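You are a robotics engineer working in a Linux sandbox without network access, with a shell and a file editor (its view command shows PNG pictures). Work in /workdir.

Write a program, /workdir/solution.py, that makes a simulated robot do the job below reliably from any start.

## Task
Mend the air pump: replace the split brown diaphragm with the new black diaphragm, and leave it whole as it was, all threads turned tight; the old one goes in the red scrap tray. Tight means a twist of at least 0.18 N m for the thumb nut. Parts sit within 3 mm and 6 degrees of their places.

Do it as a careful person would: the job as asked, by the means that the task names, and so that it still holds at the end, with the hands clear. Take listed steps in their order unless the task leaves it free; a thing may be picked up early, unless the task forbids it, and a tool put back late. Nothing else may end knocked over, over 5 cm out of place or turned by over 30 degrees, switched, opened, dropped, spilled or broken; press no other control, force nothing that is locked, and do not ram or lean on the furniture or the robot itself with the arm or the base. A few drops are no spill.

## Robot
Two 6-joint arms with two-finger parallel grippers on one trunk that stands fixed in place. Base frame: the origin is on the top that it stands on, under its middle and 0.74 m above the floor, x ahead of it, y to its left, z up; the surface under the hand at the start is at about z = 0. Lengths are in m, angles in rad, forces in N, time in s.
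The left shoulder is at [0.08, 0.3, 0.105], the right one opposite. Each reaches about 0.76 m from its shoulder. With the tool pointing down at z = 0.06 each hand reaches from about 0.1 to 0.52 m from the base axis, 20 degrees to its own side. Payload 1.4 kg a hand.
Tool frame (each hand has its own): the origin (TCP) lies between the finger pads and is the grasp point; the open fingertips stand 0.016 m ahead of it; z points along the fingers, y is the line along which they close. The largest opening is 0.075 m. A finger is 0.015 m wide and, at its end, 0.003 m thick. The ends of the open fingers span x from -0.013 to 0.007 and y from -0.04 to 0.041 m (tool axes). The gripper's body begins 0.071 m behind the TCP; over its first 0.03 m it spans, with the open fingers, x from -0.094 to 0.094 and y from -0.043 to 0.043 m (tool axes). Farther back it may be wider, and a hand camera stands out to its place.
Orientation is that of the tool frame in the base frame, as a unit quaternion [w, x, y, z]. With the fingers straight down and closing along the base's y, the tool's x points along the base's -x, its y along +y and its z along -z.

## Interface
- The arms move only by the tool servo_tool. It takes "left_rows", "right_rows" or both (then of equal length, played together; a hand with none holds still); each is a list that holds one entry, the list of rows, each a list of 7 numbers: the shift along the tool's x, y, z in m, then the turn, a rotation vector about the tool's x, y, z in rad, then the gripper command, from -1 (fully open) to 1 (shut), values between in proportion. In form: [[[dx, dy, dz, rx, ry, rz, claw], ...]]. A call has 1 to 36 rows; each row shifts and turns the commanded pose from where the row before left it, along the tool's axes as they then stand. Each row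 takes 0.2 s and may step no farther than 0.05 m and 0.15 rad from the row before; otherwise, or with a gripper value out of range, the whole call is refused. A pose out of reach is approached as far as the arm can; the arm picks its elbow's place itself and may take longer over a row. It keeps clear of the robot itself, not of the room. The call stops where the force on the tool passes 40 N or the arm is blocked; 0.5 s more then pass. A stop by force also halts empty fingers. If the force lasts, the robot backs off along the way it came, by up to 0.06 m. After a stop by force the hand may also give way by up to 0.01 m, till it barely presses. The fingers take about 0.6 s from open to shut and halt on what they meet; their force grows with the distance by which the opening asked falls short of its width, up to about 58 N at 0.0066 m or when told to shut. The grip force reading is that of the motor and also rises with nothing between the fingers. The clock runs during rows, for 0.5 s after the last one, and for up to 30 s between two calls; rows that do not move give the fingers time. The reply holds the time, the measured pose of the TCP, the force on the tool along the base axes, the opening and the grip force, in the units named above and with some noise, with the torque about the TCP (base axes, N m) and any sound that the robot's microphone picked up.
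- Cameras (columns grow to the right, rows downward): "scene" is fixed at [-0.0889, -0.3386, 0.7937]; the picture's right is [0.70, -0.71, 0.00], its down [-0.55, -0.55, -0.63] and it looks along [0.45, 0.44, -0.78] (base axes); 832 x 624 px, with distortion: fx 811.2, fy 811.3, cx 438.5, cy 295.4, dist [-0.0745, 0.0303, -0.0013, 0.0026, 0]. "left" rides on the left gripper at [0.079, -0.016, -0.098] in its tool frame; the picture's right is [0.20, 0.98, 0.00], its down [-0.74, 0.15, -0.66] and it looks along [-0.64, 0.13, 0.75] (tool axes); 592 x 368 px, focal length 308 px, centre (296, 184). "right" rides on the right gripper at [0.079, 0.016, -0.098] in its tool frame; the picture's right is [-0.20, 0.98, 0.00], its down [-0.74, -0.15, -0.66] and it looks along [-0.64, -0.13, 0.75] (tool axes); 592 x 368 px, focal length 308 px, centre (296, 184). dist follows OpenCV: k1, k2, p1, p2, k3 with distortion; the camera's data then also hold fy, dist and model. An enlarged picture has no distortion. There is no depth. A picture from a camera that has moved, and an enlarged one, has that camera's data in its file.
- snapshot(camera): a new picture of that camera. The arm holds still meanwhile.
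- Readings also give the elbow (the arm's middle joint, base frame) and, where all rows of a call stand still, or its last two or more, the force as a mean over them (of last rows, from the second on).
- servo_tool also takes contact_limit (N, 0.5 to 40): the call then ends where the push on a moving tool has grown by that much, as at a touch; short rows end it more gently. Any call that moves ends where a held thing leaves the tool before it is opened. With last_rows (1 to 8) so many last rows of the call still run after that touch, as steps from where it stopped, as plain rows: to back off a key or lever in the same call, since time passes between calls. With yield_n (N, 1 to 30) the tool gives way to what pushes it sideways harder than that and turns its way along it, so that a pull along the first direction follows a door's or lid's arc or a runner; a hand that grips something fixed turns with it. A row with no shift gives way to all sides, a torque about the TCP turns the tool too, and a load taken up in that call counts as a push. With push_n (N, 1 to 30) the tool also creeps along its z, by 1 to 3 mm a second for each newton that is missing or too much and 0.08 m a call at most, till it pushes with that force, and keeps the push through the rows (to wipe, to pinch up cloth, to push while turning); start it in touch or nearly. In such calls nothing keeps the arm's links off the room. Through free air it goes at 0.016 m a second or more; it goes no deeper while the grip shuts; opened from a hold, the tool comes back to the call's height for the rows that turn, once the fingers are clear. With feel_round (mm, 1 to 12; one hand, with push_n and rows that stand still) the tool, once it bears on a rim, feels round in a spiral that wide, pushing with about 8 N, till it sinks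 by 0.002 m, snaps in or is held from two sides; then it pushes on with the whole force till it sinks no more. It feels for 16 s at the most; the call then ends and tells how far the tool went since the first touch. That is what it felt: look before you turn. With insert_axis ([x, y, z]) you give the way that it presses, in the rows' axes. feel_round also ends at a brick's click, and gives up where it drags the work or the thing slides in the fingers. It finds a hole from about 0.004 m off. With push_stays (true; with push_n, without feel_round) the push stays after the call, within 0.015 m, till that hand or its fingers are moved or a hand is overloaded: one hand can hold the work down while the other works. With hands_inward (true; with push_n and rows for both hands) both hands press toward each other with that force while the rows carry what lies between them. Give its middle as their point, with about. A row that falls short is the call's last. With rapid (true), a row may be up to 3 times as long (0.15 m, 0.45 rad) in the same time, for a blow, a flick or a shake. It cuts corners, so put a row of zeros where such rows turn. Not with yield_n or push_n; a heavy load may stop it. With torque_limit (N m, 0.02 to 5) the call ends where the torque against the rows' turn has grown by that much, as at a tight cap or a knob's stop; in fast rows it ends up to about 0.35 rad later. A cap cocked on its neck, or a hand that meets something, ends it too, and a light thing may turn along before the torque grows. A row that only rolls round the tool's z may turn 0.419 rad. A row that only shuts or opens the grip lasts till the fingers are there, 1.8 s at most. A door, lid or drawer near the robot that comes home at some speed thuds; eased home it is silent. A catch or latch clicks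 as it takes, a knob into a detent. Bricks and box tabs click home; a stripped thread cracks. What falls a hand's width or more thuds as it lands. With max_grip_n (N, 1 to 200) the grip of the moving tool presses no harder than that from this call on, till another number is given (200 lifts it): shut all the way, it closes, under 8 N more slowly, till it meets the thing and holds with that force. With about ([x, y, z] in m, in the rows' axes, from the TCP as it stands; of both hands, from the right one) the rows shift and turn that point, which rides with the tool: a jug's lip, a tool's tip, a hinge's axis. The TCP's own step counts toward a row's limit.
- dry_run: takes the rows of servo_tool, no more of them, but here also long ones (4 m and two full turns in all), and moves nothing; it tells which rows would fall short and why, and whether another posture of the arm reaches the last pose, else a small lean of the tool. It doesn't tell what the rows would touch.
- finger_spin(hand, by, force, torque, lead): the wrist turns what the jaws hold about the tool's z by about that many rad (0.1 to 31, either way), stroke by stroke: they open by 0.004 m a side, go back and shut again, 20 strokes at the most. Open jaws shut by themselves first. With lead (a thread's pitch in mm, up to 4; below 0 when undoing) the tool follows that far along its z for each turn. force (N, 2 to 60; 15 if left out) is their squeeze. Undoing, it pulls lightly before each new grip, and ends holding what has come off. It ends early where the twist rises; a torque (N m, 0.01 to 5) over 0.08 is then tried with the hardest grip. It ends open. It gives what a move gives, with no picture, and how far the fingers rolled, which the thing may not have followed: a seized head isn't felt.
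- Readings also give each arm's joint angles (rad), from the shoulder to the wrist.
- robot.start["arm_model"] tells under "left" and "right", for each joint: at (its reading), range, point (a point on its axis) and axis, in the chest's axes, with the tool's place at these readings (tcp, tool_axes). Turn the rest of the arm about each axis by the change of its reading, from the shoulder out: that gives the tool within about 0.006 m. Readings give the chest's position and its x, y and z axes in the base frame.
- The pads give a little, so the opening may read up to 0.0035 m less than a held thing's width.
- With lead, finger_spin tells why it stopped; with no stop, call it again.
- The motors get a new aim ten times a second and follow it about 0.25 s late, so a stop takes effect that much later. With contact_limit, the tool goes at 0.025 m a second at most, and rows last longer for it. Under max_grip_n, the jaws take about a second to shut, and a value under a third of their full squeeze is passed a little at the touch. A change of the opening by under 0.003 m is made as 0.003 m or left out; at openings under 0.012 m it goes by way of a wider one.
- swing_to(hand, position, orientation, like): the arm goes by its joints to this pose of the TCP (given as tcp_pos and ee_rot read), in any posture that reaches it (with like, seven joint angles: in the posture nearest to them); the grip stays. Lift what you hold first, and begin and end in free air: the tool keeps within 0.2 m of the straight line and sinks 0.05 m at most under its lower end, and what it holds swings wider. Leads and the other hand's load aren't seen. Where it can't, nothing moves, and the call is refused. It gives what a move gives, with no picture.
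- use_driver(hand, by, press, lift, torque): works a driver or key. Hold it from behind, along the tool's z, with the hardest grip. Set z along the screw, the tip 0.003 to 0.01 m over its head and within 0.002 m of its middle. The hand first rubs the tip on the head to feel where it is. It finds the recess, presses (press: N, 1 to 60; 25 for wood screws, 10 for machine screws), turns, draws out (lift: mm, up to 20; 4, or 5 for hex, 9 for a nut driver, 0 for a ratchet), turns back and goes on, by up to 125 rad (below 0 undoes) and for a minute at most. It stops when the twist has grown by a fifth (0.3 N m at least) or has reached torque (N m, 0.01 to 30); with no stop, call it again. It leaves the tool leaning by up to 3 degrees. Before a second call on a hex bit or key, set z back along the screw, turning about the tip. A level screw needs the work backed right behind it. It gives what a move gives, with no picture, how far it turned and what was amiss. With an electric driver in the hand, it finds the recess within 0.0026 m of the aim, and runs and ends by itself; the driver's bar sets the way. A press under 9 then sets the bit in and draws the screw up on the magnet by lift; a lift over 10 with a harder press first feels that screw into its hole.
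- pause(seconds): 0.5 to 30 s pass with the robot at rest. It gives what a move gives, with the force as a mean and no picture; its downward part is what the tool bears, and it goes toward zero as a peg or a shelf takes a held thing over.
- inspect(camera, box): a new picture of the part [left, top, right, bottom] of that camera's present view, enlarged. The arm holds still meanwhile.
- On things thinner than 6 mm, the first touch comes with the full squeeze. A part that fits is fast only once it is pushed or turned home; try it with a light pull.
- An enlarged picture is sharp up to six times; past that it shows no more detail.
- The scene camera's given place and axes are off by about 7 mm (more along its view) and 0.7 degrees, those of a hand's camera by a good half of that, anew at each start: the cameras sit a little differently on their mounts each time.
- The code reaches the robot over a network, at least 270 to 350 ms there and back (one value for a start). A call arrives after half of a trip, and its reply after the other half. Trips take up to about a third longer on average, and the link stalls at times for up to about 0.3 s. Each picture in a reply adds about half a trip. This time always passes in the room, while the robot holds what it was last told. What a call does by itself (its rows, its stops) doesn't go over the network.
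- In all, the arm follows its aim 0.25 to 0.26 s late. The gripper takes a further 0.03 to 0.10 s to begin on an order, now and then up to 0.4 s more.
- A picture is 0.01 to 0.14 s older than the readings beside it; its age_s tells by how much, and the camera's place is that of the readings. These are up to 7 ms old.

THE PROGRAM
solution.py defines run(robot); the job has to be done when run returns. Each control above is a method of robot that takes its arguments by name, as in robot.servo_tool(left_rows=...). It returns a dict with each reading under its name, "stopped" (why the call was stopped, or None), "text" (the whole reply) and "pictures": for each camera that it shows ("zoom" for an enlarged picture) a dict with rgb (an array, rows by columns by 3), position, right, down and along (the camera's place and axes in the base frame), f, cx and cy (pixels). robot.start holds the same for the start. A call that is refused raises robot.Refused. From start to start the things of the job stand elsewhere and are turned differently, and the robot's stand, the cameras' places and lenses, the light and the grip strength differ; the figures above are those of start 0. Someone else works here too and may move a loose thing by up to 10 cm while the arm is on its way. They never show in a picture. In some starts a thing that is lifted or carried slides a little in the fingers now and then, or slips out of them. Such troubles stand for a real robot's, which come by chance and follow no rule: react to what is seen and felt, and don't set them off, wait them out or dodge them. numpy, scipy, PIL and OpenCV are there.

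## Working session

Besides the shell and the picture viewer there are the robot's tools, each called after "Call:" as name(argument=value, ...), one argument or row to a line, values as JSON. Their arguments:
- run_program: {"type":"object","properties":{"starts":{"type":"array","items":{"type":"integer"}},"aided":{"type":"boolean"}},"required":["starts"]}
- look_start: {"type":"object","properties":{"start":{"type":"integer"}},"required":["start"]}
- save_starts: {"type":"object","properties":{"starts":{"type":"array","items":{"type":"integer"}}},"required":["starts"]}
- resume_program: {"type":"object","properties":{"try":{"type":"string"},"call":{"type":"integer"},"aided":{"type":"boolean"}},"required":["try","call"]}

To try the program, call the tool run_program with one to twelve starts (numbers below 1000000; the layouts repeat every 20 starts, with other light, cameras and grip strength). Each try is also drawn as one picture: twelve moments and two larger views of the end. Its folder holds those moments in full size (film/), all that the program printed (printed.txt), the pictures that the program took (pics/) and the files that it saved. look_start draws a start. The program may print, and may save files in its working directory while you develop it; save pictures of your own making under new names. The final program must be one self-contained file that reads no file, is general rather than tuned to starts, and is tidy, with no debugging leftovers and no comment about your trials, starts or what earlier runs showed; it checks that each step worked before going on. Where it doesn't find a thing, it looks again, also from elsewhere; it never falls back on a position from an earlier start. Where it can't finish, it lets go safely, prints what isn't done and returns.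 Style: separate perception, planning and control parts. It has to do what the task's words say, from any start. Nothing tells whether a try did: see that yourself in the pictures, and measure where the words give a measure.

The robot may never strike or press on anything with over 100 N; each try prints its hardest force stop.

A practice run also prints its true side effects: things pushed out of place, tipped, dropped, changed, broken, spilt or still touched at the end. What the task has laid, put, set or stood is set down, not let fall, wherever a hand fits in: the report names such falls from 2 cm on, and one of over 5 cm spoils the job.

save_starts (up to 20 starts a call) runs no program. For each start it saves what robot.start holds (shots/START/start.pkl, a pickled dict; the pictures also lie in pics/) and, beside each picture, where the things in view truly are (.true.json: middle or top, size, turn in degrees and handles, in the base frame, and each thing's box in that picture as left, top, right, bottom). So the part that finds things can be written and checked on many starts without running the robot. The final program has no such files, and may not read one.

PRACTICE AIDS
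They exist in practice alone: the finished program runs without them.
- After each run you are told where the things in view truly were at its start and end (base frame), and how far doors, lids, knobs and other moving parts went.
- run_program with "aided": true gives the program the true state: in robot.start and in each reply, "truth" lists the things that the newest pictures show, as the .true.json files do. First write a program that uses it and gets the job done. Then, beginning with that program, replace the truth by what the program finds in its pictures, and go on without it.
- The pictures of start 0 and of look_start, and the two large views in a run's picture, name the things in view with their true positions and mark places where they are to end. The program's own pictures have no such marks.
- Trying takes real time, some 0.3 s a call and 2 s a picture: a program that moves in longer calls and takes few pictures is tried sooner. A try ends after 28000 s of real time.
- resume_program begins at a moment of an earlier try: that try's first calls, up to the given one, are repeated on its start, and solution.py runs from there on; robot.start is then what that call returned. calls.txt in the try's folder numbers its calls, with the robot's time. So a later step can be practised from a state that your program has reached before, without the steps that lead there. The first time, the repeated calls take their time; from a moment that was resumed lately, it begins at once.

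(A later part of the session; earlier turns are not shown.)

```bash
cd /workdir && cat src/45_plan.py src/47_two.py
```

```text
# ======================================================================================
# Planning: where the hands look from, take the parts and put them
# ======================================================================================

PLAY = 16 * MM  # how much wider than a part the fingers open
HEADINGS = np.arange(24) * 15 * DEG
STANDS = (0, 0), (0.06, 0), (0.13, 0), (0, 0.1), (0, -0.1), (0.06, 0.15), (0.06, -0.15)
SIGHT = np.dstack([*np.mgrid[-0.8:0.8:7j, -0.55:0.25:5j], np.ones((7, 5))]).reshape(-1, 3)


def rest_pose(arm, board):
    """Drawn in, and swung outward as long as that keeps the hand near the board."""
    poses = [flat(*arm.base, azimuth * DEG * np.sign(arm.base[1])) @ pointing_down([0.22, 0, 0.175], 0, 22 * DEG)
             for azimuth in (45, 30, 15, 0)]
    return next((pose for pose in poses if board is not None and abs((inv(board) @ pose)[0, 3]) < 0.52), poses[-1])


def survey_poses(arm):
    """Poses from which the hand's camera looks over the top before the robot, to one side and the other."""
    return [flat(*arm.base, -azimuth * DEG * np.sign(arm.base[1])) @ pointing_down([0.25, 0, 0.13], 0)
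            for azimuth in (30, 0, 55, 15, 75)]


def outlook(arm, tool, board):
    """The share of the hand's picture that the board fills."""
    camera = inv(board) @ tool @ arm.mount
    rays = SIGHT @ camera[:3, :3].T
    ground = camera[:3, 3] + rays * camera[2, 3] / np.maximum(-rays[:, 2:], 1e-3)
    return (np.abs(ground[:, :2]) < BOARD_HALF).all(1).mean()


def awkwardness(arm, tool, board):
    """Grows as the hand leans, as it sees less of the grid, and near poses at which things have gone wrong."""
    mishaps = sum(np.exp(-np.sum((difference(tool, pose) / np.repeat([0.1, 0.6], 3)) ** 2)) for pose in arm.mishaps)
    return np.arccos(np.clip(-tool[2, 2], -1, 1)) / (20 * DEG) + 3 * max(0, 0.7 - outlook(arm, tool, board)) + mishaps


def in_sight(arm, body, tool, points):
    """The share of the points that the hand's camera has well within its picture, past the fingers and their load."""
    eye = arm.mount[:3, 3]
    rays = apply(inv(tool), points) - eye
    x, y, z = (rays @ arm.mount[:3, :3]).T
    return ((np.abs(x) < 0.85 * z) & (np.abs(y) < 0.55 * z) & (hits(eye, rays, body.shapes[1:]) > 1)).mean()


def beside(arm, body, tool, points, obstacles):
    """The pose near this one from which the hand's camera sees most of the points."""
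    tools = [lifted(arm, body, tool @ flat(x, y), CRUISE) for x in (-0.05, 0, 0.05, 0.1) for y in (-0.12, -0.085, 0.085, 0.12)]
    tools = [pose for pose in tools if pose is not None and headroom(body, pose, obstacles) > 5 * MM]
    return max(tools, default=tool,
               key=lambda pose: in_sight(arm, body, pose, points) - 2 * norm(difference(pose, tool)[:3]))


def vantages(arm, body, point, board, obstacles, back):
    """The best pose from which the hand's camera sees a point, and the best one that looks from another side."""
    options, patch = [], point + Cylinder.spokes(HEADINGS[::6]) * 0.015
    shapes = [shape for obstacle in obstacles for shape in obstacle.shapes]
    for heading, (farther, aside) in product(HEADINGS, STANDS):
        tool = pointing_down(point - rot(UP * heading) @ [back + farther, aside, 0], heading)
        tool = lifted(arm, body, tool, CRUISE + 0.01) if 0.13 < norm((tool[:3, 3] - arm.base)[:2]) < 0.6 else None
        if tool is not None and in_sight(arm, body, tool, patch) == 1:
            eye = (tool @ arm.mount)[:3, 3]
            hidden = (hits(eye, patch - eye, shapes) < 1).mean()
            options.append((awkwardness(arm, tool, board) + 12 * np.hypot(farther, aside) + 2 * hidden, tool))
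    tools, sides = [], []
    for _, tool in sorted(options, key=lambda option: option[0]):
        side = unit(((tool @ arm.mount)[:3, 3] - point)[:2])
        if len(tools) < 2 and all(side @ other < 0.5 for other in sides) and headroom(body, tool, obstacles) > 10 * MM:
            tools, sides = tools + [tool], sides + [side]
    return tools


def grasp_of(pinch, lean, heading=0.0):
    """A part's pose in the frame of a tool that pinches it at a point without the fingertips passing its underside."""
    beyond = 7 * MM
    if abs(lean) < 60 * DEG:
        beyond = min(beyond, (pinch[2] - 2 * MM - 4 * MM * abs(np.sin(lean))) / np.cos(lean))
    return inv(pointing_down(pinch, heading, lean) @ flat(z=beyond - FINGERTIP))


def is_upright(pose):
    return tilt_of(pose) < 10 * DEG


def grasps_of(part, pose, pinch):
    if not is_upright(pose) and not part.period:
        leans = tilt_of(pose) + np.array([-50, -43, -35, -30, -20, -8, 0, 12, 25, 30, 35, 41, 48]) * DEG
        return [flat(yaw=roll * DEG) @ grasp_of(pinch, sign * lean) for sign in (1, -1) for lean in leans
                for roll in ((0, -25, 25) if lean > 155 * DEG else (0,))]
    return [grasp_of(pinch, lean * DEG, heading) for lean in (0, 6, -6, 12, -12, 19, -19, 27, -27)
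            for heading in ((0, np.pi) if part.period else (0,))]


def spins(part, pose):
    """The poses that are as good as this one; a tilted round part is taken with the fingers closing level."""
    if part.period:
        return [pose]
    level = np.arctan2(pose[2, 1], pose[2, 0])
    return [pose @ flat(yaw=yaw) for yaw in (HEADINGS if is_upright(pose) else (level, level + np.pi))]


@dataclass
class Goal:
    """Poses of a part, with costs, and how far above them it comes straight down; `suits` may rule some out."""
    options: list
    rise: float = 0.025
    suits: object = None


@dataclass
class Reach:
    """A hand's pose at a part's pose."""
    cost: float
    pose: np.ndarray
    tool: np.ndarray


def choose(arm, part, grasp, goal, board, obstacles, slack=0.0):
    """The best of a goal's poses that the hand can come down to with this grasp, or to within `slack` above it."""
    body, best = gripper(arm.side, int(min(part.kind.width + PLAY, OPEN) / MM)), None
    reaches = [Reach(cost, pose, pose @ inv(grasp)) for cost, pose in goal.options]
    reaches = [reach for reach in reaches if reach.tool[2, 2] < -0.6 and norm(reach.tool[:3, 3] - arm.base) < 0.62]
    for reach in reaches:
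        reach.cost += awkwardness(arm, reach.tool, board)
    for reach in sorted(reaches, key=lambda reach: reach.cost):
        if best and reach.cost > best.cost:
            break
        room = arm.room(raised(reach.tool, goal.rise))
        room = min(room, arm.room(reach.tool)) if room > 0 else room
        reach.cost += 8 * max(0, 0.15 - room)
        if room > 0 and (not best or reach.cost < best.cost):
            clear = all(headroom(body, raised(reach.tool, dz), obstacles) > 0 for dz in (slack, goal.rise / 2, goal.rise))
            if clear and (not goal.suits or goal.suits(reach.pose)):
                best = reach
    return best


def pick_rise(part):
    return 0.03 if part.sits is None else max(0.03, part.kind.rise)


def seat_goal(bench, part):
    return Goal([(0, pose) for pose in spins(part, bench.pump.pose @ part.seat)], part.kind.rise)


def tray_goal(bench, part):
    spots = [(norm(xy) / 20, bench.tray.pose @ flat(*np.array(xy) * MM, 7 * MM)) for xy in product((-12, 0, 12), repeat=2)]
    return Goal([(cost, pose) for cost, spot in spots for pose in spins(part, spot)], 0.03)


def parking_cost(bench, part, pose, things):
    """How badly a place suits a part that is to wait there; infinite if it is off the board or close to something."""
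    footprint = apply(pose, part.kind.footprint)
    gap = things.query(footprint[:, :2])[0].min()
    rim = (BOARD_HALF - np.abs(apply(inv(bench.board), footprint)[:, :2])).min()
    if gap < 0.02 or rim < 0.005:
        return np.inf
    apart = norm(pose[:2, 3] - bench.pump.pose[:2, 3])
    return 60 * max(0, 0.05 - gap) + 30 * max(0, 0.03 - rim) + 15 * max(0, 0.15 - apart) + apart


def parking_goal(bench, part, users):
    """Free places on the board that these arms reach well; the strip that both reach is left for handing over."""
    things, options = cKDTree(edge_points(bench.others(part))[:, :2]), []
    spots = apply(bench.board, [(x, y, BOARD_TOP) for x in np.linspace(-0.27, 0.27, 19) for y in np.linspace(-0.11, 0.11, 9)])
    for spot in spots[bench.levels(spots, part) < BOARD_TOP + 1 * MM]:
        spans = [norm(spot - arm.base) for arm in users]
        if max(spans) < 0.52 and min(spans) > 0.16:
            extra = 12 * max(0, max(spans) - 0.3) + 8 * max(0, 0.14 - abs(spot[1]))
            poses = [flat(*spot, yaw) for yaw in HEADINGS[::2] + yaw_of(bench.board)]
            costs = [parking_cost(bench, part, pose, things) for pose in (poses[:6] if part.period else poses[:1])]
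            options += [(costs[k % len(costs)] + extra, pose) for k, pose in enumerate(poses)]
    return Goal(sorted((option for option in options if option[0] < np.inf), key=lambda option: option[0])[:240])


def righting_goal(parking, part, arm, grasp, board, obstacles):
    """Parking places, with a round part turned so far upright that it settles on its base.

    If the hand cannot lean that far with this grasp, the part is laid where it can be taken square to its axis.
    """
    def can_be_taken(pose):
        goal = Goal([(0, spun) for spun in spins(part, pose)], 0.04)
        grasps = (grasp_of(part.kind.pinch, side * (tilt_of(pose) - LEANS[-side])) for side in LEANS)
        return any(choose(arm, part, square, goal, board, obstacles) for square in grasps)

    def lying(tilt):
        pose = part.resting(np.sign(lean) * tilt)
        return [(cost + tilt / (6 * DEG), spot @ pose) for cost, spot in parking.options[:120]]

    lean = np.arctan2(grasp[2, 0], -grasp[2, 2])
    tilts = np.unique(np.maximum(abs(lean) - LEANS[1 if lean > 0 else -1] * np.array([1, 0.87, 0.7, 0.4, 0]), 0))
    if tilts[0] > part.kind.tipping:
        return Goal(lying(max(tilts[0], part.kind.fallen)), suits=can_be_taken)
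    return Goal([option for tilt in tilts[tilts <= part.kind.tipping] for option in lying(tilt)])


@dataclass
class Transfer:
    cost: float
    arm: Arm
    grasp: np.ndarray
    pick: Reach


def plan_transfers(arms, part, pinch, goal_for, bench, obstacles, current):
    """The hands and grasps that serve for taking a part and bringing it to its goal, the best first."""
    poses, transfers = spins(part, bench.pose_of(part)), []
    places = {arm: Goal([(0.4 * (arm is not current), pose) for pose in poses], pick_rise(part)) for arm in arms}
    picks = [(arm, grasp, choose(arm, part, grasp, places[arm], bench.board, obstacles))
             for arm in arms for grasp in grasps_of(part, poses[0], pinch)]
    for arm, grasp, pick in sorted((entry for entry in picks if entry[2]), key=lambda entry: entry[2].cost):
        while transfers and transfers[0].cost < pick.cost:
            yield transfers.pop(0)
        if place := choose(arm, part, grasp, goal_for(arm, grasp), bench.board, obstacles):
            insort(transfers, Transfer(pick.cost + place.cost, arm, grasp, pick), key=lambda plan: plan.cost)
    yield from transfers


# ======================================================================================
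# Planning: turning a nut, and holding the pump down while the other hand pulls
# ======================================================================================

@dataclass
class Strokes:
    """A grasp on a nut, and the headings between which the hand can turn it."""
    cost: float
    arm: Arm
    grasp: np.ndarray
    low: float
    high: float

    def tool(self, pose, heading):
        return flat(*pose[:3, 3], heading) @ inv(self.grasp)

    def heading(self, tool):
        middle = (self.low + self.high) / 2
        return middle + wrap(yaw_of(tool @ self.grasp) - middle)


def plan_strokes(arms, nut, bench, obstacles, current):
    seat, plans = bench.pump.pose @ nut.seat, []
    for arm, lean in product(arms, np.array([0, 4, 8, 12, 17, 22]) * DEG):
        body, grasp = gripper(arm.side, int((nut.kind.width + PLAY) / MM)), grasp_of(nut.kind.pinch, lean)

        def serves(heading):
            tool = flat(*seat[:3, 3], heading) @ inv(grasp)
            return min(arm.room(tool), arm.room(raised(tool, 0.025))) > 0 and headroom(body, tool, obstacles) > -1 * MM

        headings = arm.azimuth(seat[:3, 3]) + np.arange(-100, 101, 10) * DEG
        run = max((list(run) for good, run in groupby(headings, serves) if good), key=len, default=[])
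        if len(run) > 8:
            cost = lean / (10 * DEG) + (21 - len(run)) / 4 + 0.4 * (arm is not current)
            plans.append(Strokes(cost, arm, grasp, run[0], run[-1]))
    if not plans:
        raise Trouble(f"no hand can turn the {nut.name}")
    return min(plans, key=lambda plan: plan.cost)


PRESS_SPOTS = (12, 0, 22), (12, -13, 22), (12, 13, 22), (37, 0, 34), (-33, -18, 22), (-33, 18, 22)
PUMP_WEIGHT = 5.0


@dataclass
class Hold:
    """Shut fingertips on the chassis at a spot, given in the pump's frame."""
    arm: Arm
    spot: np.ndarray
    tool: np.ndarray

    @property
    def cost(self):
        return self.press_for(16) / 4 + np.arccos(-self.tool[2, 2]) / (30 * DEG)

    @cached_property
    def solid(self):
        return Solid(placed(gripper(self.arm.side, 0).shapes, self.tool), 0.012)

    def press_for(self, pull):
        """The force that keeps the chassis from tipping over any of its edges under a pull at the boss."""
        edges = np.array([(1, 0, 78), (-1, 0, 78), (0, 1, 28), (0, -1, 28)])
        boss, spot = (edges[:, 2] - edges[:, :2] @ xy for xy in ((-12, 0), self.spot[:2] / MM))
        return ((pull * boss - PUMP_WEIGHT * edges[:, 2]) / spot).max()


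def holds(arm, pump, obstacles):
    body, tips = gripper(arm.side, 0), np.array([(x, y, 16) for x in (-4.5, 5.5) for y in (-3, 3)]) * MM
    for spot, turn, lean, roll in product(np.array(PRESS_SPOTS) * MM, range(-60, 61, 20), (30, 42, 54, 66),
                                          (-105, -70, -35, 0, 35, 70, 105)):
        point = apply(pump, spot)
        R = pointing_down(ZERO, arm.azimuth(point) + turn * DEG, lean * DEG)[:3, :3] @ rot(UP * roll * DEG)
        corners = tips @ R.T
        tool = frame(R, point - np.r_[corners[:, :2].mean(0), corners[:, 2].min()])
        if apply(tool, body.points)[:, 2].min() > 0.02 and min(arm.room(tool), arm.room(raised(tool, 0.05))) > 0.05:
            if headroom(body, raised(tool, 4 * MM), obstacles) > 2.5 * MM:
                yield Hold(arm, spot, tool)


def pulls(arm, bench, obstacles):
    """The grasps on the old diaphragm; those with which it cannot go straight to the tray cost more."""
    part, tray = bench.old, tray_goal(bench, bench.old)
    body = gripper(arm.side, int((part.kind.width + PLAY) / MM))
    for lean in 0, 10, -10, 20, -20, 30:
        grasp = grasp_of(part.kind.pinch, lean * DEG)
        detour = choose(arm, part, grasp, tray, bench.board, obstacles) is None
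        for spun in spins(part, bench.pose_of(part)):
            tool = spun @ inv(grasp)
            if min(arm.room(tool), arm.room(raised(tool, 0.05))) > 0.03 and headroom(body, tool, obstacles) > 0:
                yield Transfer(awkwardness(arm, tool, bench.board) + 1.5 * detour, arm, grasp, Reach(0, spun, tool))


def plan_pulls(arms, bench):
    """Pairs of a hold on the chassis and a grasp on the old diaphragm that leave each other room, the best first."""
    part, pairs, ranked = bench.old, [], []
    for puller, holder in (arms, arms[::-1]):
        grasps = list(pulls(puller, bench, surroundings(bench, arms, part)))
        if grasps:
            pairs += product(holds(holder, bench.pump.pose, surroundings(bench, arms)), grasps)
    for hold, pull in sorted(pairs, key=lambda pair: pair[0].cost + pair[1].cost):
        cost, body = hold.cost + pull.cost, gripper(pull.arm.side, int((part.kind.width + PLAY) / MM))
        while ranked and ranked[0][0] < cost:
            yield ranked.pop(0)[1:]
        if norm(apply(hold.tool, (-0.03, 0, -0.09)) - apply(pull.pick.tool, (-0.03, 0, -0.09))) > 0.11:
            room = AMPLE
            for dz in (0, 0.02, 0.04):
                room = min(room, headroom(body, raised(pull.pick.tool, dz), [hold.solid])) if room > 4 * MM else room
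            if room > 4 * MM:
                ranked = sorted(ranked + [(cost + max(0, 0.014 - room) / (4 * MM), hold, pull)], key=lambda entry: entry[0])
    yield from (entry[1:] for entry in ranked)
```

```bash
cd /workdir && cat src/30_parts.py; cat dev/80_dev.py dev/full.py; cat /tmp/all.txt
```

```text
# ======================================================================================
# Perception: the parts, in millimetres, each with its origin under its middle
# ======================================================================================

BLACK = (-5.0, -0.95), (-0.15, 0.15), (-0.16, 0.22)
BLUE = (-3.0, -0.15), (-0.5, -0.08), (0.05, 0.45)
BRASS = (-2.6, 0.3), (0.05, 0.55), (-2.5, -0.55)
BROWN = (-3.0, -0.25), (0.19, 0.6), (-0.45, -0.03)
RED = (-2.4, 0.2), (0.45, 2.0), (-0.3, 0.25)
TAN = (-3.0, -0.3), (0.13, 0.48), (-0.62, -0.2)

BLOCK = [Box((-77.5, -27.7, 0), (77.5, 27.7, 21))]
STUDS = [Cylinder(x, 3, 22, 66) for x in (-66, 66)] + [Cylinder(x, 2, 67) for x in (-66, 66)]
STUD = [Cylinder(0, 3, 1, 8), Cylinder(0, 2, 9)]
WORKS = [Cylinder(-44, 6, 22, 38), Cylinder(-44, 2.7, 38, 48), Box((22, -19, 22), (52, 19, 30)),
         Box((27, -10, 30), (47, 10, 34))]
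BOSS = [Cylinder(-12, 10.5, 22, 29.5), Cylinder(-12, 9.1, 31)]
CUP = [Cylinder(0, 13.9, 0, 12), Cylinder(0, 10.5, 0), Cylinder(0, 2.5, 14, 25), Cylinder(0, 1.5, 26)]
BAR = [Box((-50, -9, 0), (30, 9, 8)), Cylinder(-41, 3.3, 8), Cylinder(-9, 3.3, 8)]
MAGNET = [Box((30, -9, 0), (50, 9, 9))]
HOOD = [Box((-77.7, -27.9, 0), (77.7, 27.9, 35.6)), Cylinder(-66, 3.7, 36), Cylinder(66, 3.7, 36)]
KNOB = [Cylinder(0, 7.5, 0, 5), Cylinder(0, 12.4, 5, 16), Cylinder(0, 3.1, 16)]
WALL = [Box((41.5, -44, 0), (44, 44, 21), sharp=False), Wire(np.array([[(44, -34, 21), (44, 34, 21)]]) * MM)]
DISH = [Box((-42, -42, 0), (42, 42, 4), sharp=False)] + sum((placed(WALL, flat(yaw=k * np.pi / 2)) for k in range(4)), [])


@dataclass(eq=False)
class Kind:
    """How a part looks and how it is handled."""
    patches: dict  # its shapes by colour; the first colour is the one that is searched for
    period: float  # the turn after which it looks the same again; 0 if it is round
    tilts: tuple = (0,)  # at which it may lie
    pinch: tuple = (0, 0, 0)  # the point between the pads
    width: float = 0
    grip: float = 0
    entry: float = 0  # the height over its seat at which its holes meet their pins
    rise: float = 0  # the height over its seat at which it is clear of the pump
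    slants: tuple = ((0, 0),)  # the rolls and pitches, in degrees, at which it may be propped on something
    spares: tuple = ()  # other points, as x and z in millimetres, at which it can be pinched where room is short
    tipping: float = 0  # the tilt from which a round part still settles on its base
    fallen: float = 0  # the tilt at which it comes to lie otherwise

    @cached_property
    def footprint(self):
        return np.unique(edge_points(sum(self.patches.values(), []), 0.012).round(3) * [1, 1, 0], axis=0)


NUT = Kind({BRASS: KNOB}, 0, (0, 46 * DEG, 90 * DEG, np.pi), (0, 0, 10.5 * MM), 25 * MM, 30, 9 * MM, 22 * MM,
           tipping=28 * DEG, fallen=90 * DEG)
COVER = Kind({BROWN: HOOD}, np.pi, (0,), (0, 0, 20 * MM), 56 * MM, 20, 12 * MM, 54 * MM,
             ((0, 0), (0, 18), (0, -18), (25, 0), (-25, 0), (55, 0), (-55, 0), (90, 0)), ((0, 31), (30, 24), (-30, 24)))
LEVER = Kind({BLACK: MAGNET, None: BAR}, 2 * np.pi, (0,), (15 * MM, 0, 4 * MM), 18 * MM, 20, 11 * MM, 35 * MM,
             ((0, 0), (0, 14), (0, -14), (0, 30), (0, -30)), ((-2, 4), (36, 4), (-22, 4)))
NEW = Kind({BLACK: CUP}, 0, (0, 28 * DEG, 90 * DEG, 131 * DEG), (0, 0, 6 * MM), 28 * MM, 15, 9 * MM, 35 * MM,
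           spares=((0, 2), (0, -1)), tipping=64 * DEG, fallen=131 * DEG)
OLD = replace(NEW, patches={TAN: CUP})
TRAY = Kind({RED: DISH}, np.pi / 2)
CHASSIS = Kind({BLUE: BLOCK}, 2 * np.pi)


class Part:
    """A thing that lies at a pose, sits on the pump, or is in a hand.

    `seat` is its place on the pump and `sits` where it is there, both in the pump's frame. A part is `lost` while its
    pose is only a guess, and `astray` from when it gets lost till it is set down again.
    """

    def __init__(self, name, kind, seat=None, sits=False):
        self.name, self.kind, self.seat = name, kind, seat
        self.pose, self.sits, self.lost, self.astray = None, seat if sits else None, not sits, False

    @property
    def patches(self):
        return self.kind.patches

    @property
    def shapes(self):
        return [shape for shapes in self.kind.patches.values() for shape in shapes]

    @property
    def period(self):
        return self.kind.period

    def place(self, pose):
        """Takes a new pose, or among those that look the same the one that is turned least from the last."""
        if self.period and self.pose is not None:
            pose = pose @ flat(yaw=-self.period * np.round(wrap(yaw_of(pose) - yaw_of(self.pose)) / self.period))
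        self.pose, self.sits, self.lost = pose, None, False

    def resting(self, tilt=0.0):
        """Its pose when it lies over the origin."""
        pose = frame(rot([0, tilt, 0]))
        return raised(pose, -apply(pose, edge_points(self.shapes))[:, 2].min())


class Bench:
    """What is known of the board and the things on it."""

    def __init__(self):
        self.board = None
        self.nuts = [Part(f"thumb nut {k + 1}", NUT, flat(x * MM, 0, 58 * MM), sits=True) for k, x in enumerate((-66, 66))]
        self.cover = Part("cover", COVER, flat(z=22 * MM), sits=True)
        self.lever = Part("lever", LEVER, flat(-3 * MM, 0, 38 * MM), sits=True)
        self.old = Part("old diaphragm", OLD, flat(-12 * MM, 0, 22 * MM), sits=True)
        self.new = Part("new diaphragm", NEW, self.old.seat)
        self.tray = Part("scrap tray", TRAY)
        self.pump = Pump(self)
        self.parts = [self.pump, self.tray, *self.nuts, self.cover, self.lever, self.old, self.new]

    def pose_of(self, part):
        return part.pose if part.sits is None else self.pump.pose @ part.sits

    def loose(self, *left_out):
        """The other things whose places are known; what sits on the pump counts with it."""
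        return [part for part in self.parts if part not in left_out and part.sits is None and not part.lost]

    def things(self, *left_out):
        return [placed(part.shapes_without(left_out) if part is self.pump else part.shapes, part.pose)
                for part in self.loose(*left_out)]

    def others(self, *left_out):
        return [shape for shapes in self.things(*left_out) for shape in shapes]

    def twins(self, part):
        """The shapes that have a part's colour but belong to other things."""
        known = self.loose(part) + self.pump.members([part]) * (not self.pump.lost and part is not self.pump)
        return [shape for other in known for colour in set(other.kind.patches) & set(part.patches) - {None}
                for shape in placed(other.kind.patches[colour], self.pose_of(other))]

    def levels(self, points, *left_out):
        """The heights of what lies under these points."""
        eye = points.mean(0) + 20 * UP
        first = hits(eye, points * [1, 1, 0] - eye, placed(BOARD, self.board) + self.others(*left_out))
        return eye[2] * (1 - np.minimum(first, 1))


class Pump(Part):
    """The chassis with whatever sits on it; the nuts, which go up and down, do not count as its edges."""

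    def __init__(self, bench):
        super().__init__("pump", CHASSIS)
        self.bench = bench

    @property
    def closed(self):
        return self.bench.cover.sits is not None

    @property
    def patches(self):
        return {BROWN: placed(HOOD, self.bench.cover.sits)} if self.closed else self.kind.patches

    @property
    def period(self):
        return np.pi if self.closed else self.kind.period

    @property
    def shapes(self):
        return self.shapes_without(())

    def place(self, pose):
        """Where it turns out that its coil is at the other end, the outer parts keep their places in the room."""
        before = self.pose
        super().place(pose)
        if before is not None and self.pose[:3, 0] @ before[:3, 0] < 0:
            for part in (*self.bench.nuts, self.bench.cover):
                part.seat = flat(yaw=np.pi) @ part.seat

    def members(self, left_out):
        """The parts on the pump that are not hidden under the cover."""
        bench = self.bench
        inner = [bench.lever, bench.old, bench.new] if not self.closed or bench.cover in left_out else []
        return [part for part in (*bench.nuts, bench.cover, *inner) if part.sits is not None and part not in left_out]

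    def shapes_without(self, left_out):
        members, shapes = self.members(left_out), BLOCK + STUDS
        if self.bench.cover not in members:
            shapes = shapes + WORKS + (BOSS if self.bench.old.sits is None and self.bench.new.sits is None else [])
        return shapes + [shape for part in members for shape in placed(part.shapes, part.sits, part.kind is not NUT)]


# ---------------------------------------------------------------- dev only
import copyreg, pickle, time, os, sys, traceback
np.set_printoptions(precision=2, suppress=True, linewidth=200)
SC=np.array([1e3,1e3,1e3,57.3,57.3,57.3])
def pad(): _print('.'+' '*2500+'.')
def ypr(T): return np.round(Rotation.from_matrix(T[:3,:3]@np.diag([-1.,1,-1])).as_euler('ZYX',degrees=True),1)
def ps(T): return f"({T[0,3]*1e3:.1f},{T[1,3]*1e3:.1f},{T[2,3]*1e3:.1f}) y{yaw_of(T)/DEG:.1f} t{tilt_of(T)/DEG:.1f}"
class G: n=0; k=0; stop=999; depth=0; truth=None; t0=time.time(); out=open('trace.txt','w'); last=None; reg=True; time=0
def say(*a): _print(f"{G.n:4d} {'  '*G.depth}"+' '.join(str(x) for x in a),file=G.out,flush=True)
def extra(r): return [l[:260] for l in r['text'].split('\n') if not l.startswith(('left_','right_','time','chest','left joints','right joints'))]
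class Counting:
    def __init__(s,robot): s.__dict__.update(robot=robot,start=robot.start,Refused=robot.Refused)
    def __getattr__(s,k):
        f=getattr(s.robot,k)
        def g(*a,**kw):
            G.n+=1; r=f(*a,**kw); G.last=r; G.time=r.get('time',G.time)
            if k=='servo_tool':
                side='left' if 'left_rows' in kw else 'right'; x=extra(r)
                say(f"> {side[0]} {len(kw[side+'_rows'][0])}r",*[f'{a}={b}' for a,b in kw.items() if 'rows' not in a],np.round(np.array(r[side+'_tcp_pos'])*1e3,1),'F',np.array(r[side+'_ft_force']),'Mz',r[side+'_wrist_torque'][2],'gap',round(r[side+'_finger_gap']*1e3,1),r['stopped'] or '',x or '')
            elif k=='dry_run': say('> dry',r['text'][:110])
            if r.get('truth'): G.truth=r['truth']
            return r
        return g
def desc(x):
    if isinstance(x,Part): return x.name
    if isinstance(x,Hand): return x.side
    if isinstance(x,np.ndarray) and x.shape==(4,4): return ps(x)
    if isinstance(x,np.ndarray) and x.shape==(3,): return str(np.round(x*1e3))
    if isinstance(x,Sighting): return f"L{x.likeness:.2f} S{x.support:.2f} n{x.found:.0f} v{x.shown:.2f} {'' if x.good else 'BAD '}{ps(x.pose)}"
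    if isinstance(x,(bool,float,int,str,type(None),np.floating,np.bool_)): return str(x)[:8]
    if isinstance(x,Reach): return f'reach c{x.cost:.1f} {ps(x.pose)} tool{ypr(x.tool)}'
    if isinstance(x,Transfer): return f'transfer {x.arm.side} c{x.cost:.1f} {desc(x.pick)}'
    if isinstance(x,Strokes): return f'strokes {x.arm.side} c{x.cost:.1f} {x.low/DEG:.0f}..{x.high/DEG:.0f} lean{np.arccos(-x.grasp[2,2])/DEG:.0f}'
    if isinstance(x,Hold): return f'hold {x.arm.side} {x.spot*1e3} {ypr(x.tool)}'
    return ''
def trace(owner,name,enter=True):
    f=globals()[name] if owner is None else getattr(owner,name)
    def g(*a,**k):
        args=' '.join(d for d in map(desc,a) if d); t=time.process_time()
        if enter: say(name,args)
        G.depth+=1
        try: r=f(*a,**k)
        finally: G.depth-=1
        if not enter or desc(r) not in('','None'): say('=' if enter else name,'' if enter else args,'->',desc(r),f'[{time.process_time()-t:.1f}s]' if time.process_time()-t>1 else '')
        return r
    globals().__setitem__(name,g) if owner is None else setattr(owner,name,g)
RAW={n:globals()[n] for n in 'search leads sight_again sight_seated sight_held sight_stud fit_mount register find_board intruder'.split()}
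for n in 'examine approach pick set_down park fetch line_up engage let_go unscrew lift_nut twist look_inside hold_down pull_off push_home start_nut make_safe feel_height'.split():
    trace(next(c for c in (Station,Handling,Job) if n in c.__dict__),n)
trace(Handling,'plan',False); trace(Handling,'reach_for',False); trace(Job,'fits_both',False)
def tag(v): v.n=G.n; return v
def vmeta(v): return dict(n=v.n,f=v.f,centre=v.centre,given=v.given,pose=v.pose,grey=v.grey,mount=v.mount,covered=cv2.imencode('.png',v.covered)[1])
def snap(bench): return dict(board=bench.board,parts={p.name:dict(pose=p.pose,sits=p.sits,seat=p.seat,lost=p.lost,astray=p.astray) for p in bench.parts})
def record(kind,views,part,bench,**more):
    with open('events.pkl','ab') as f: pickle.dump(dict(kind=kind,views=[vmeta(v) for v in views],part=part.name,bench=bench and snap(bench),truth=G.truth,n=G.n,**more),f)
_picture,_look,_close=Hand.picture,Hand.look,Hand.close_up
def register(view,board): G.reg=RAW['register'](view,board); return G.reg
def find_board(view): r=RAW['find_board'](view); say('find_board',G.reg,desc(r)); return r
def look(h,board):
    before=h.pose; v=_look(h,board); say('look',h.side,'' if G.reg else 'UNREG',np.round(v.tool[:3,3]*1e3,1),ypr(v.tool),'innov',np.round(difference(before,v.tool)*SC,1),*(['load',np.round(difference(h.load.seat,inv(G.bench.pump.pose)@h.load.pose)*SC,1)[:3]] if h.load else [])); return v
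def sight_again(views,part,bench):
    record('confirm',views,part,bench); x=RAW['sight_again'](views,part,bench); y=x or Sighting(Likeness(views,part,bench),part.pose)
    say('confirm',part.name,desc(y),'d',np.round(difference(part.pose,y.pose)*SC,1)[[0,1,5]]); return x
def search(views,part,bench): record('search',views,part,bench); return RAW['search'](views,part,bench)
def leads(view,part,bench):
    record('leads',[view],part,bench); t=time.process_time(); r=RAW['leads'](view,part,bench); say('leads',part.name,'@',view.n,[(round(float(s),2),*np.round(p*1e3).astype(int).tolist()) for s,p in r],f'[{time.process_time()-t:.1f}s]'); return r
def sight_seated(views,part,bench):
    record('seated',views,part,bench); r=RAW['sight_seated'](views,part,bench)
    say('seated',part.name,*([f"L{r.likeness:.2f} S{r.support:.2f} n{r.found:.0f}",np.round(difference(part.seat,inv(bench.pump.pose)@r.pose)*SC,1)] if r else ['NONE']))
    return r
def sight_held(views,part,tool,grasp,gap,slipped):
    if not slipped: record('held',views,part,None,tool=tool,grasp=grasp,gap=gap)
    r=RAW['sight_held'](views,part,tool,grasp,gap,slipped); d=np.round(difference(np.eye(4),inv(tool)@r.pose)*SC,1)[[0,1,2,4]]; t=f"L{r.likeness:.2f} S{r.support:.2f} n{r.found:.0f}{'' if r.good else ' BAD'} {d}"
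    if slipped: say('held',part.name,f'gap{gap*1e3:.1f}',np.round(grasp[:3,3]*1e3,1),G.steady,'| slip',t)
    G.steady=t; return r
def sight_stud(views,nut,bench):
    record('stud',views,nut,bench); r=RAW['sight_stud'](views,nut,bench); say('stud',r[:3,3]*1e3,'same' if r is nut.seat else ''); return r
def fit_mount(views,given): r=RAW['fit_mount'](views,given); say('mount',r[0][:3,3]*1e3,given[:3,3]*1e3,round(r[1],2)); return r
for n in 'search plan_strokes pump_stays_down'.split(): trace(None,n,False)
Hand.picture,Hand.look,Hand.close_up=(lambda h: tag(_picture(h))),look,(lambda h,v,p: tag(_close(h,v,p)))
class P(pickle.Pickler):
    def persistent_id(s,o):
        if isinstance(o,type) and globals().get(o.__name__) is o and o.__module__==P.__module__: return o.__name__
        if isinstance(o,Kind): return next(k for k,v in globals().items() if v is o)
        if isinstance(o,Counting): return 'ROBOT'
    def reducer_override(s,o):
        if type(o).__module__==P.__module__ and not isinstance(o,type) and hasattr(o,'__dict__'):
            d=dict(o.__dict__)
            if isinstance(o,View): d={k:v for k,v in d.items() if k not in('tones','gradients')}; d['matches']={}
            if isinstance(o,Hand): d['reply']={a:b for a,b in o.reply.items() if a!='pictures'}
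            if isinstance(o,Job): d['tight']=list(o.tight); d['recent']=o.recent if any(p.lost for p in o.bench.parts) else []
            return copyreg._reconstructor,(type(o),object,None),d
        return NotImplemented
class Stop(Exception): pass
_attempt=Job.attempt
def attempt(job,action):
    if isinstance(action,partial) and action.func.__name__=='do':
        if (G.stop in action.args[0].name if isinstance(G.stop,str) else G.k>=G.stop): raise Stop
        P(open(f'step{G.k}.ck','wb')).dump((G.n,job)); say('=== STEP',G.k,action.args[0].name,f'| real {time.time()-G.t0:.0f}s cpu {time.process_time():.0f}s sim {G.time:.0f}s'); G.k+=1
    return _attempt(job,action)
Job.attempt=attempt
def main(robot,resume=None,stop=999,hook=None):
    robot=globals()['ROBOT']=Counting(robot); G.stop=stop
    try:
        if resume:
            G.n,job=load(resume); G.k=int(resume.split('step')[1][:-3]); job.tight=set(job.tight)
        else: job=Job(robot)
        G.bench=job.bench
        if hook: hook(job)
        try: job.work()
        except Stop: pass
        undone=[s.name for s in job.steps()]
        job.finish(); say('=== END','DONE' if not undone else 'UNDONE '+undone[0],f'real {time.time()-G.t0:.0f}s cpu {time.process_time():.0f}s sim {G.time:.0f}s')
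    except Exception: say('CRASH',traceback.format_exc()); _print('CRASH')

_print=print
def print(*a,**k):
    if 'file' not in k and a and str(a[0]).startswith('Trouble'): say('!!!',*a)
    else: _print(*a,**k)
def load(path):
    class U(pickle.Unpickler):
        def persistent_load(s,n): return globals()[n]
    return U(open(path,'rb')).load()
def run(robot): main(robot)
```

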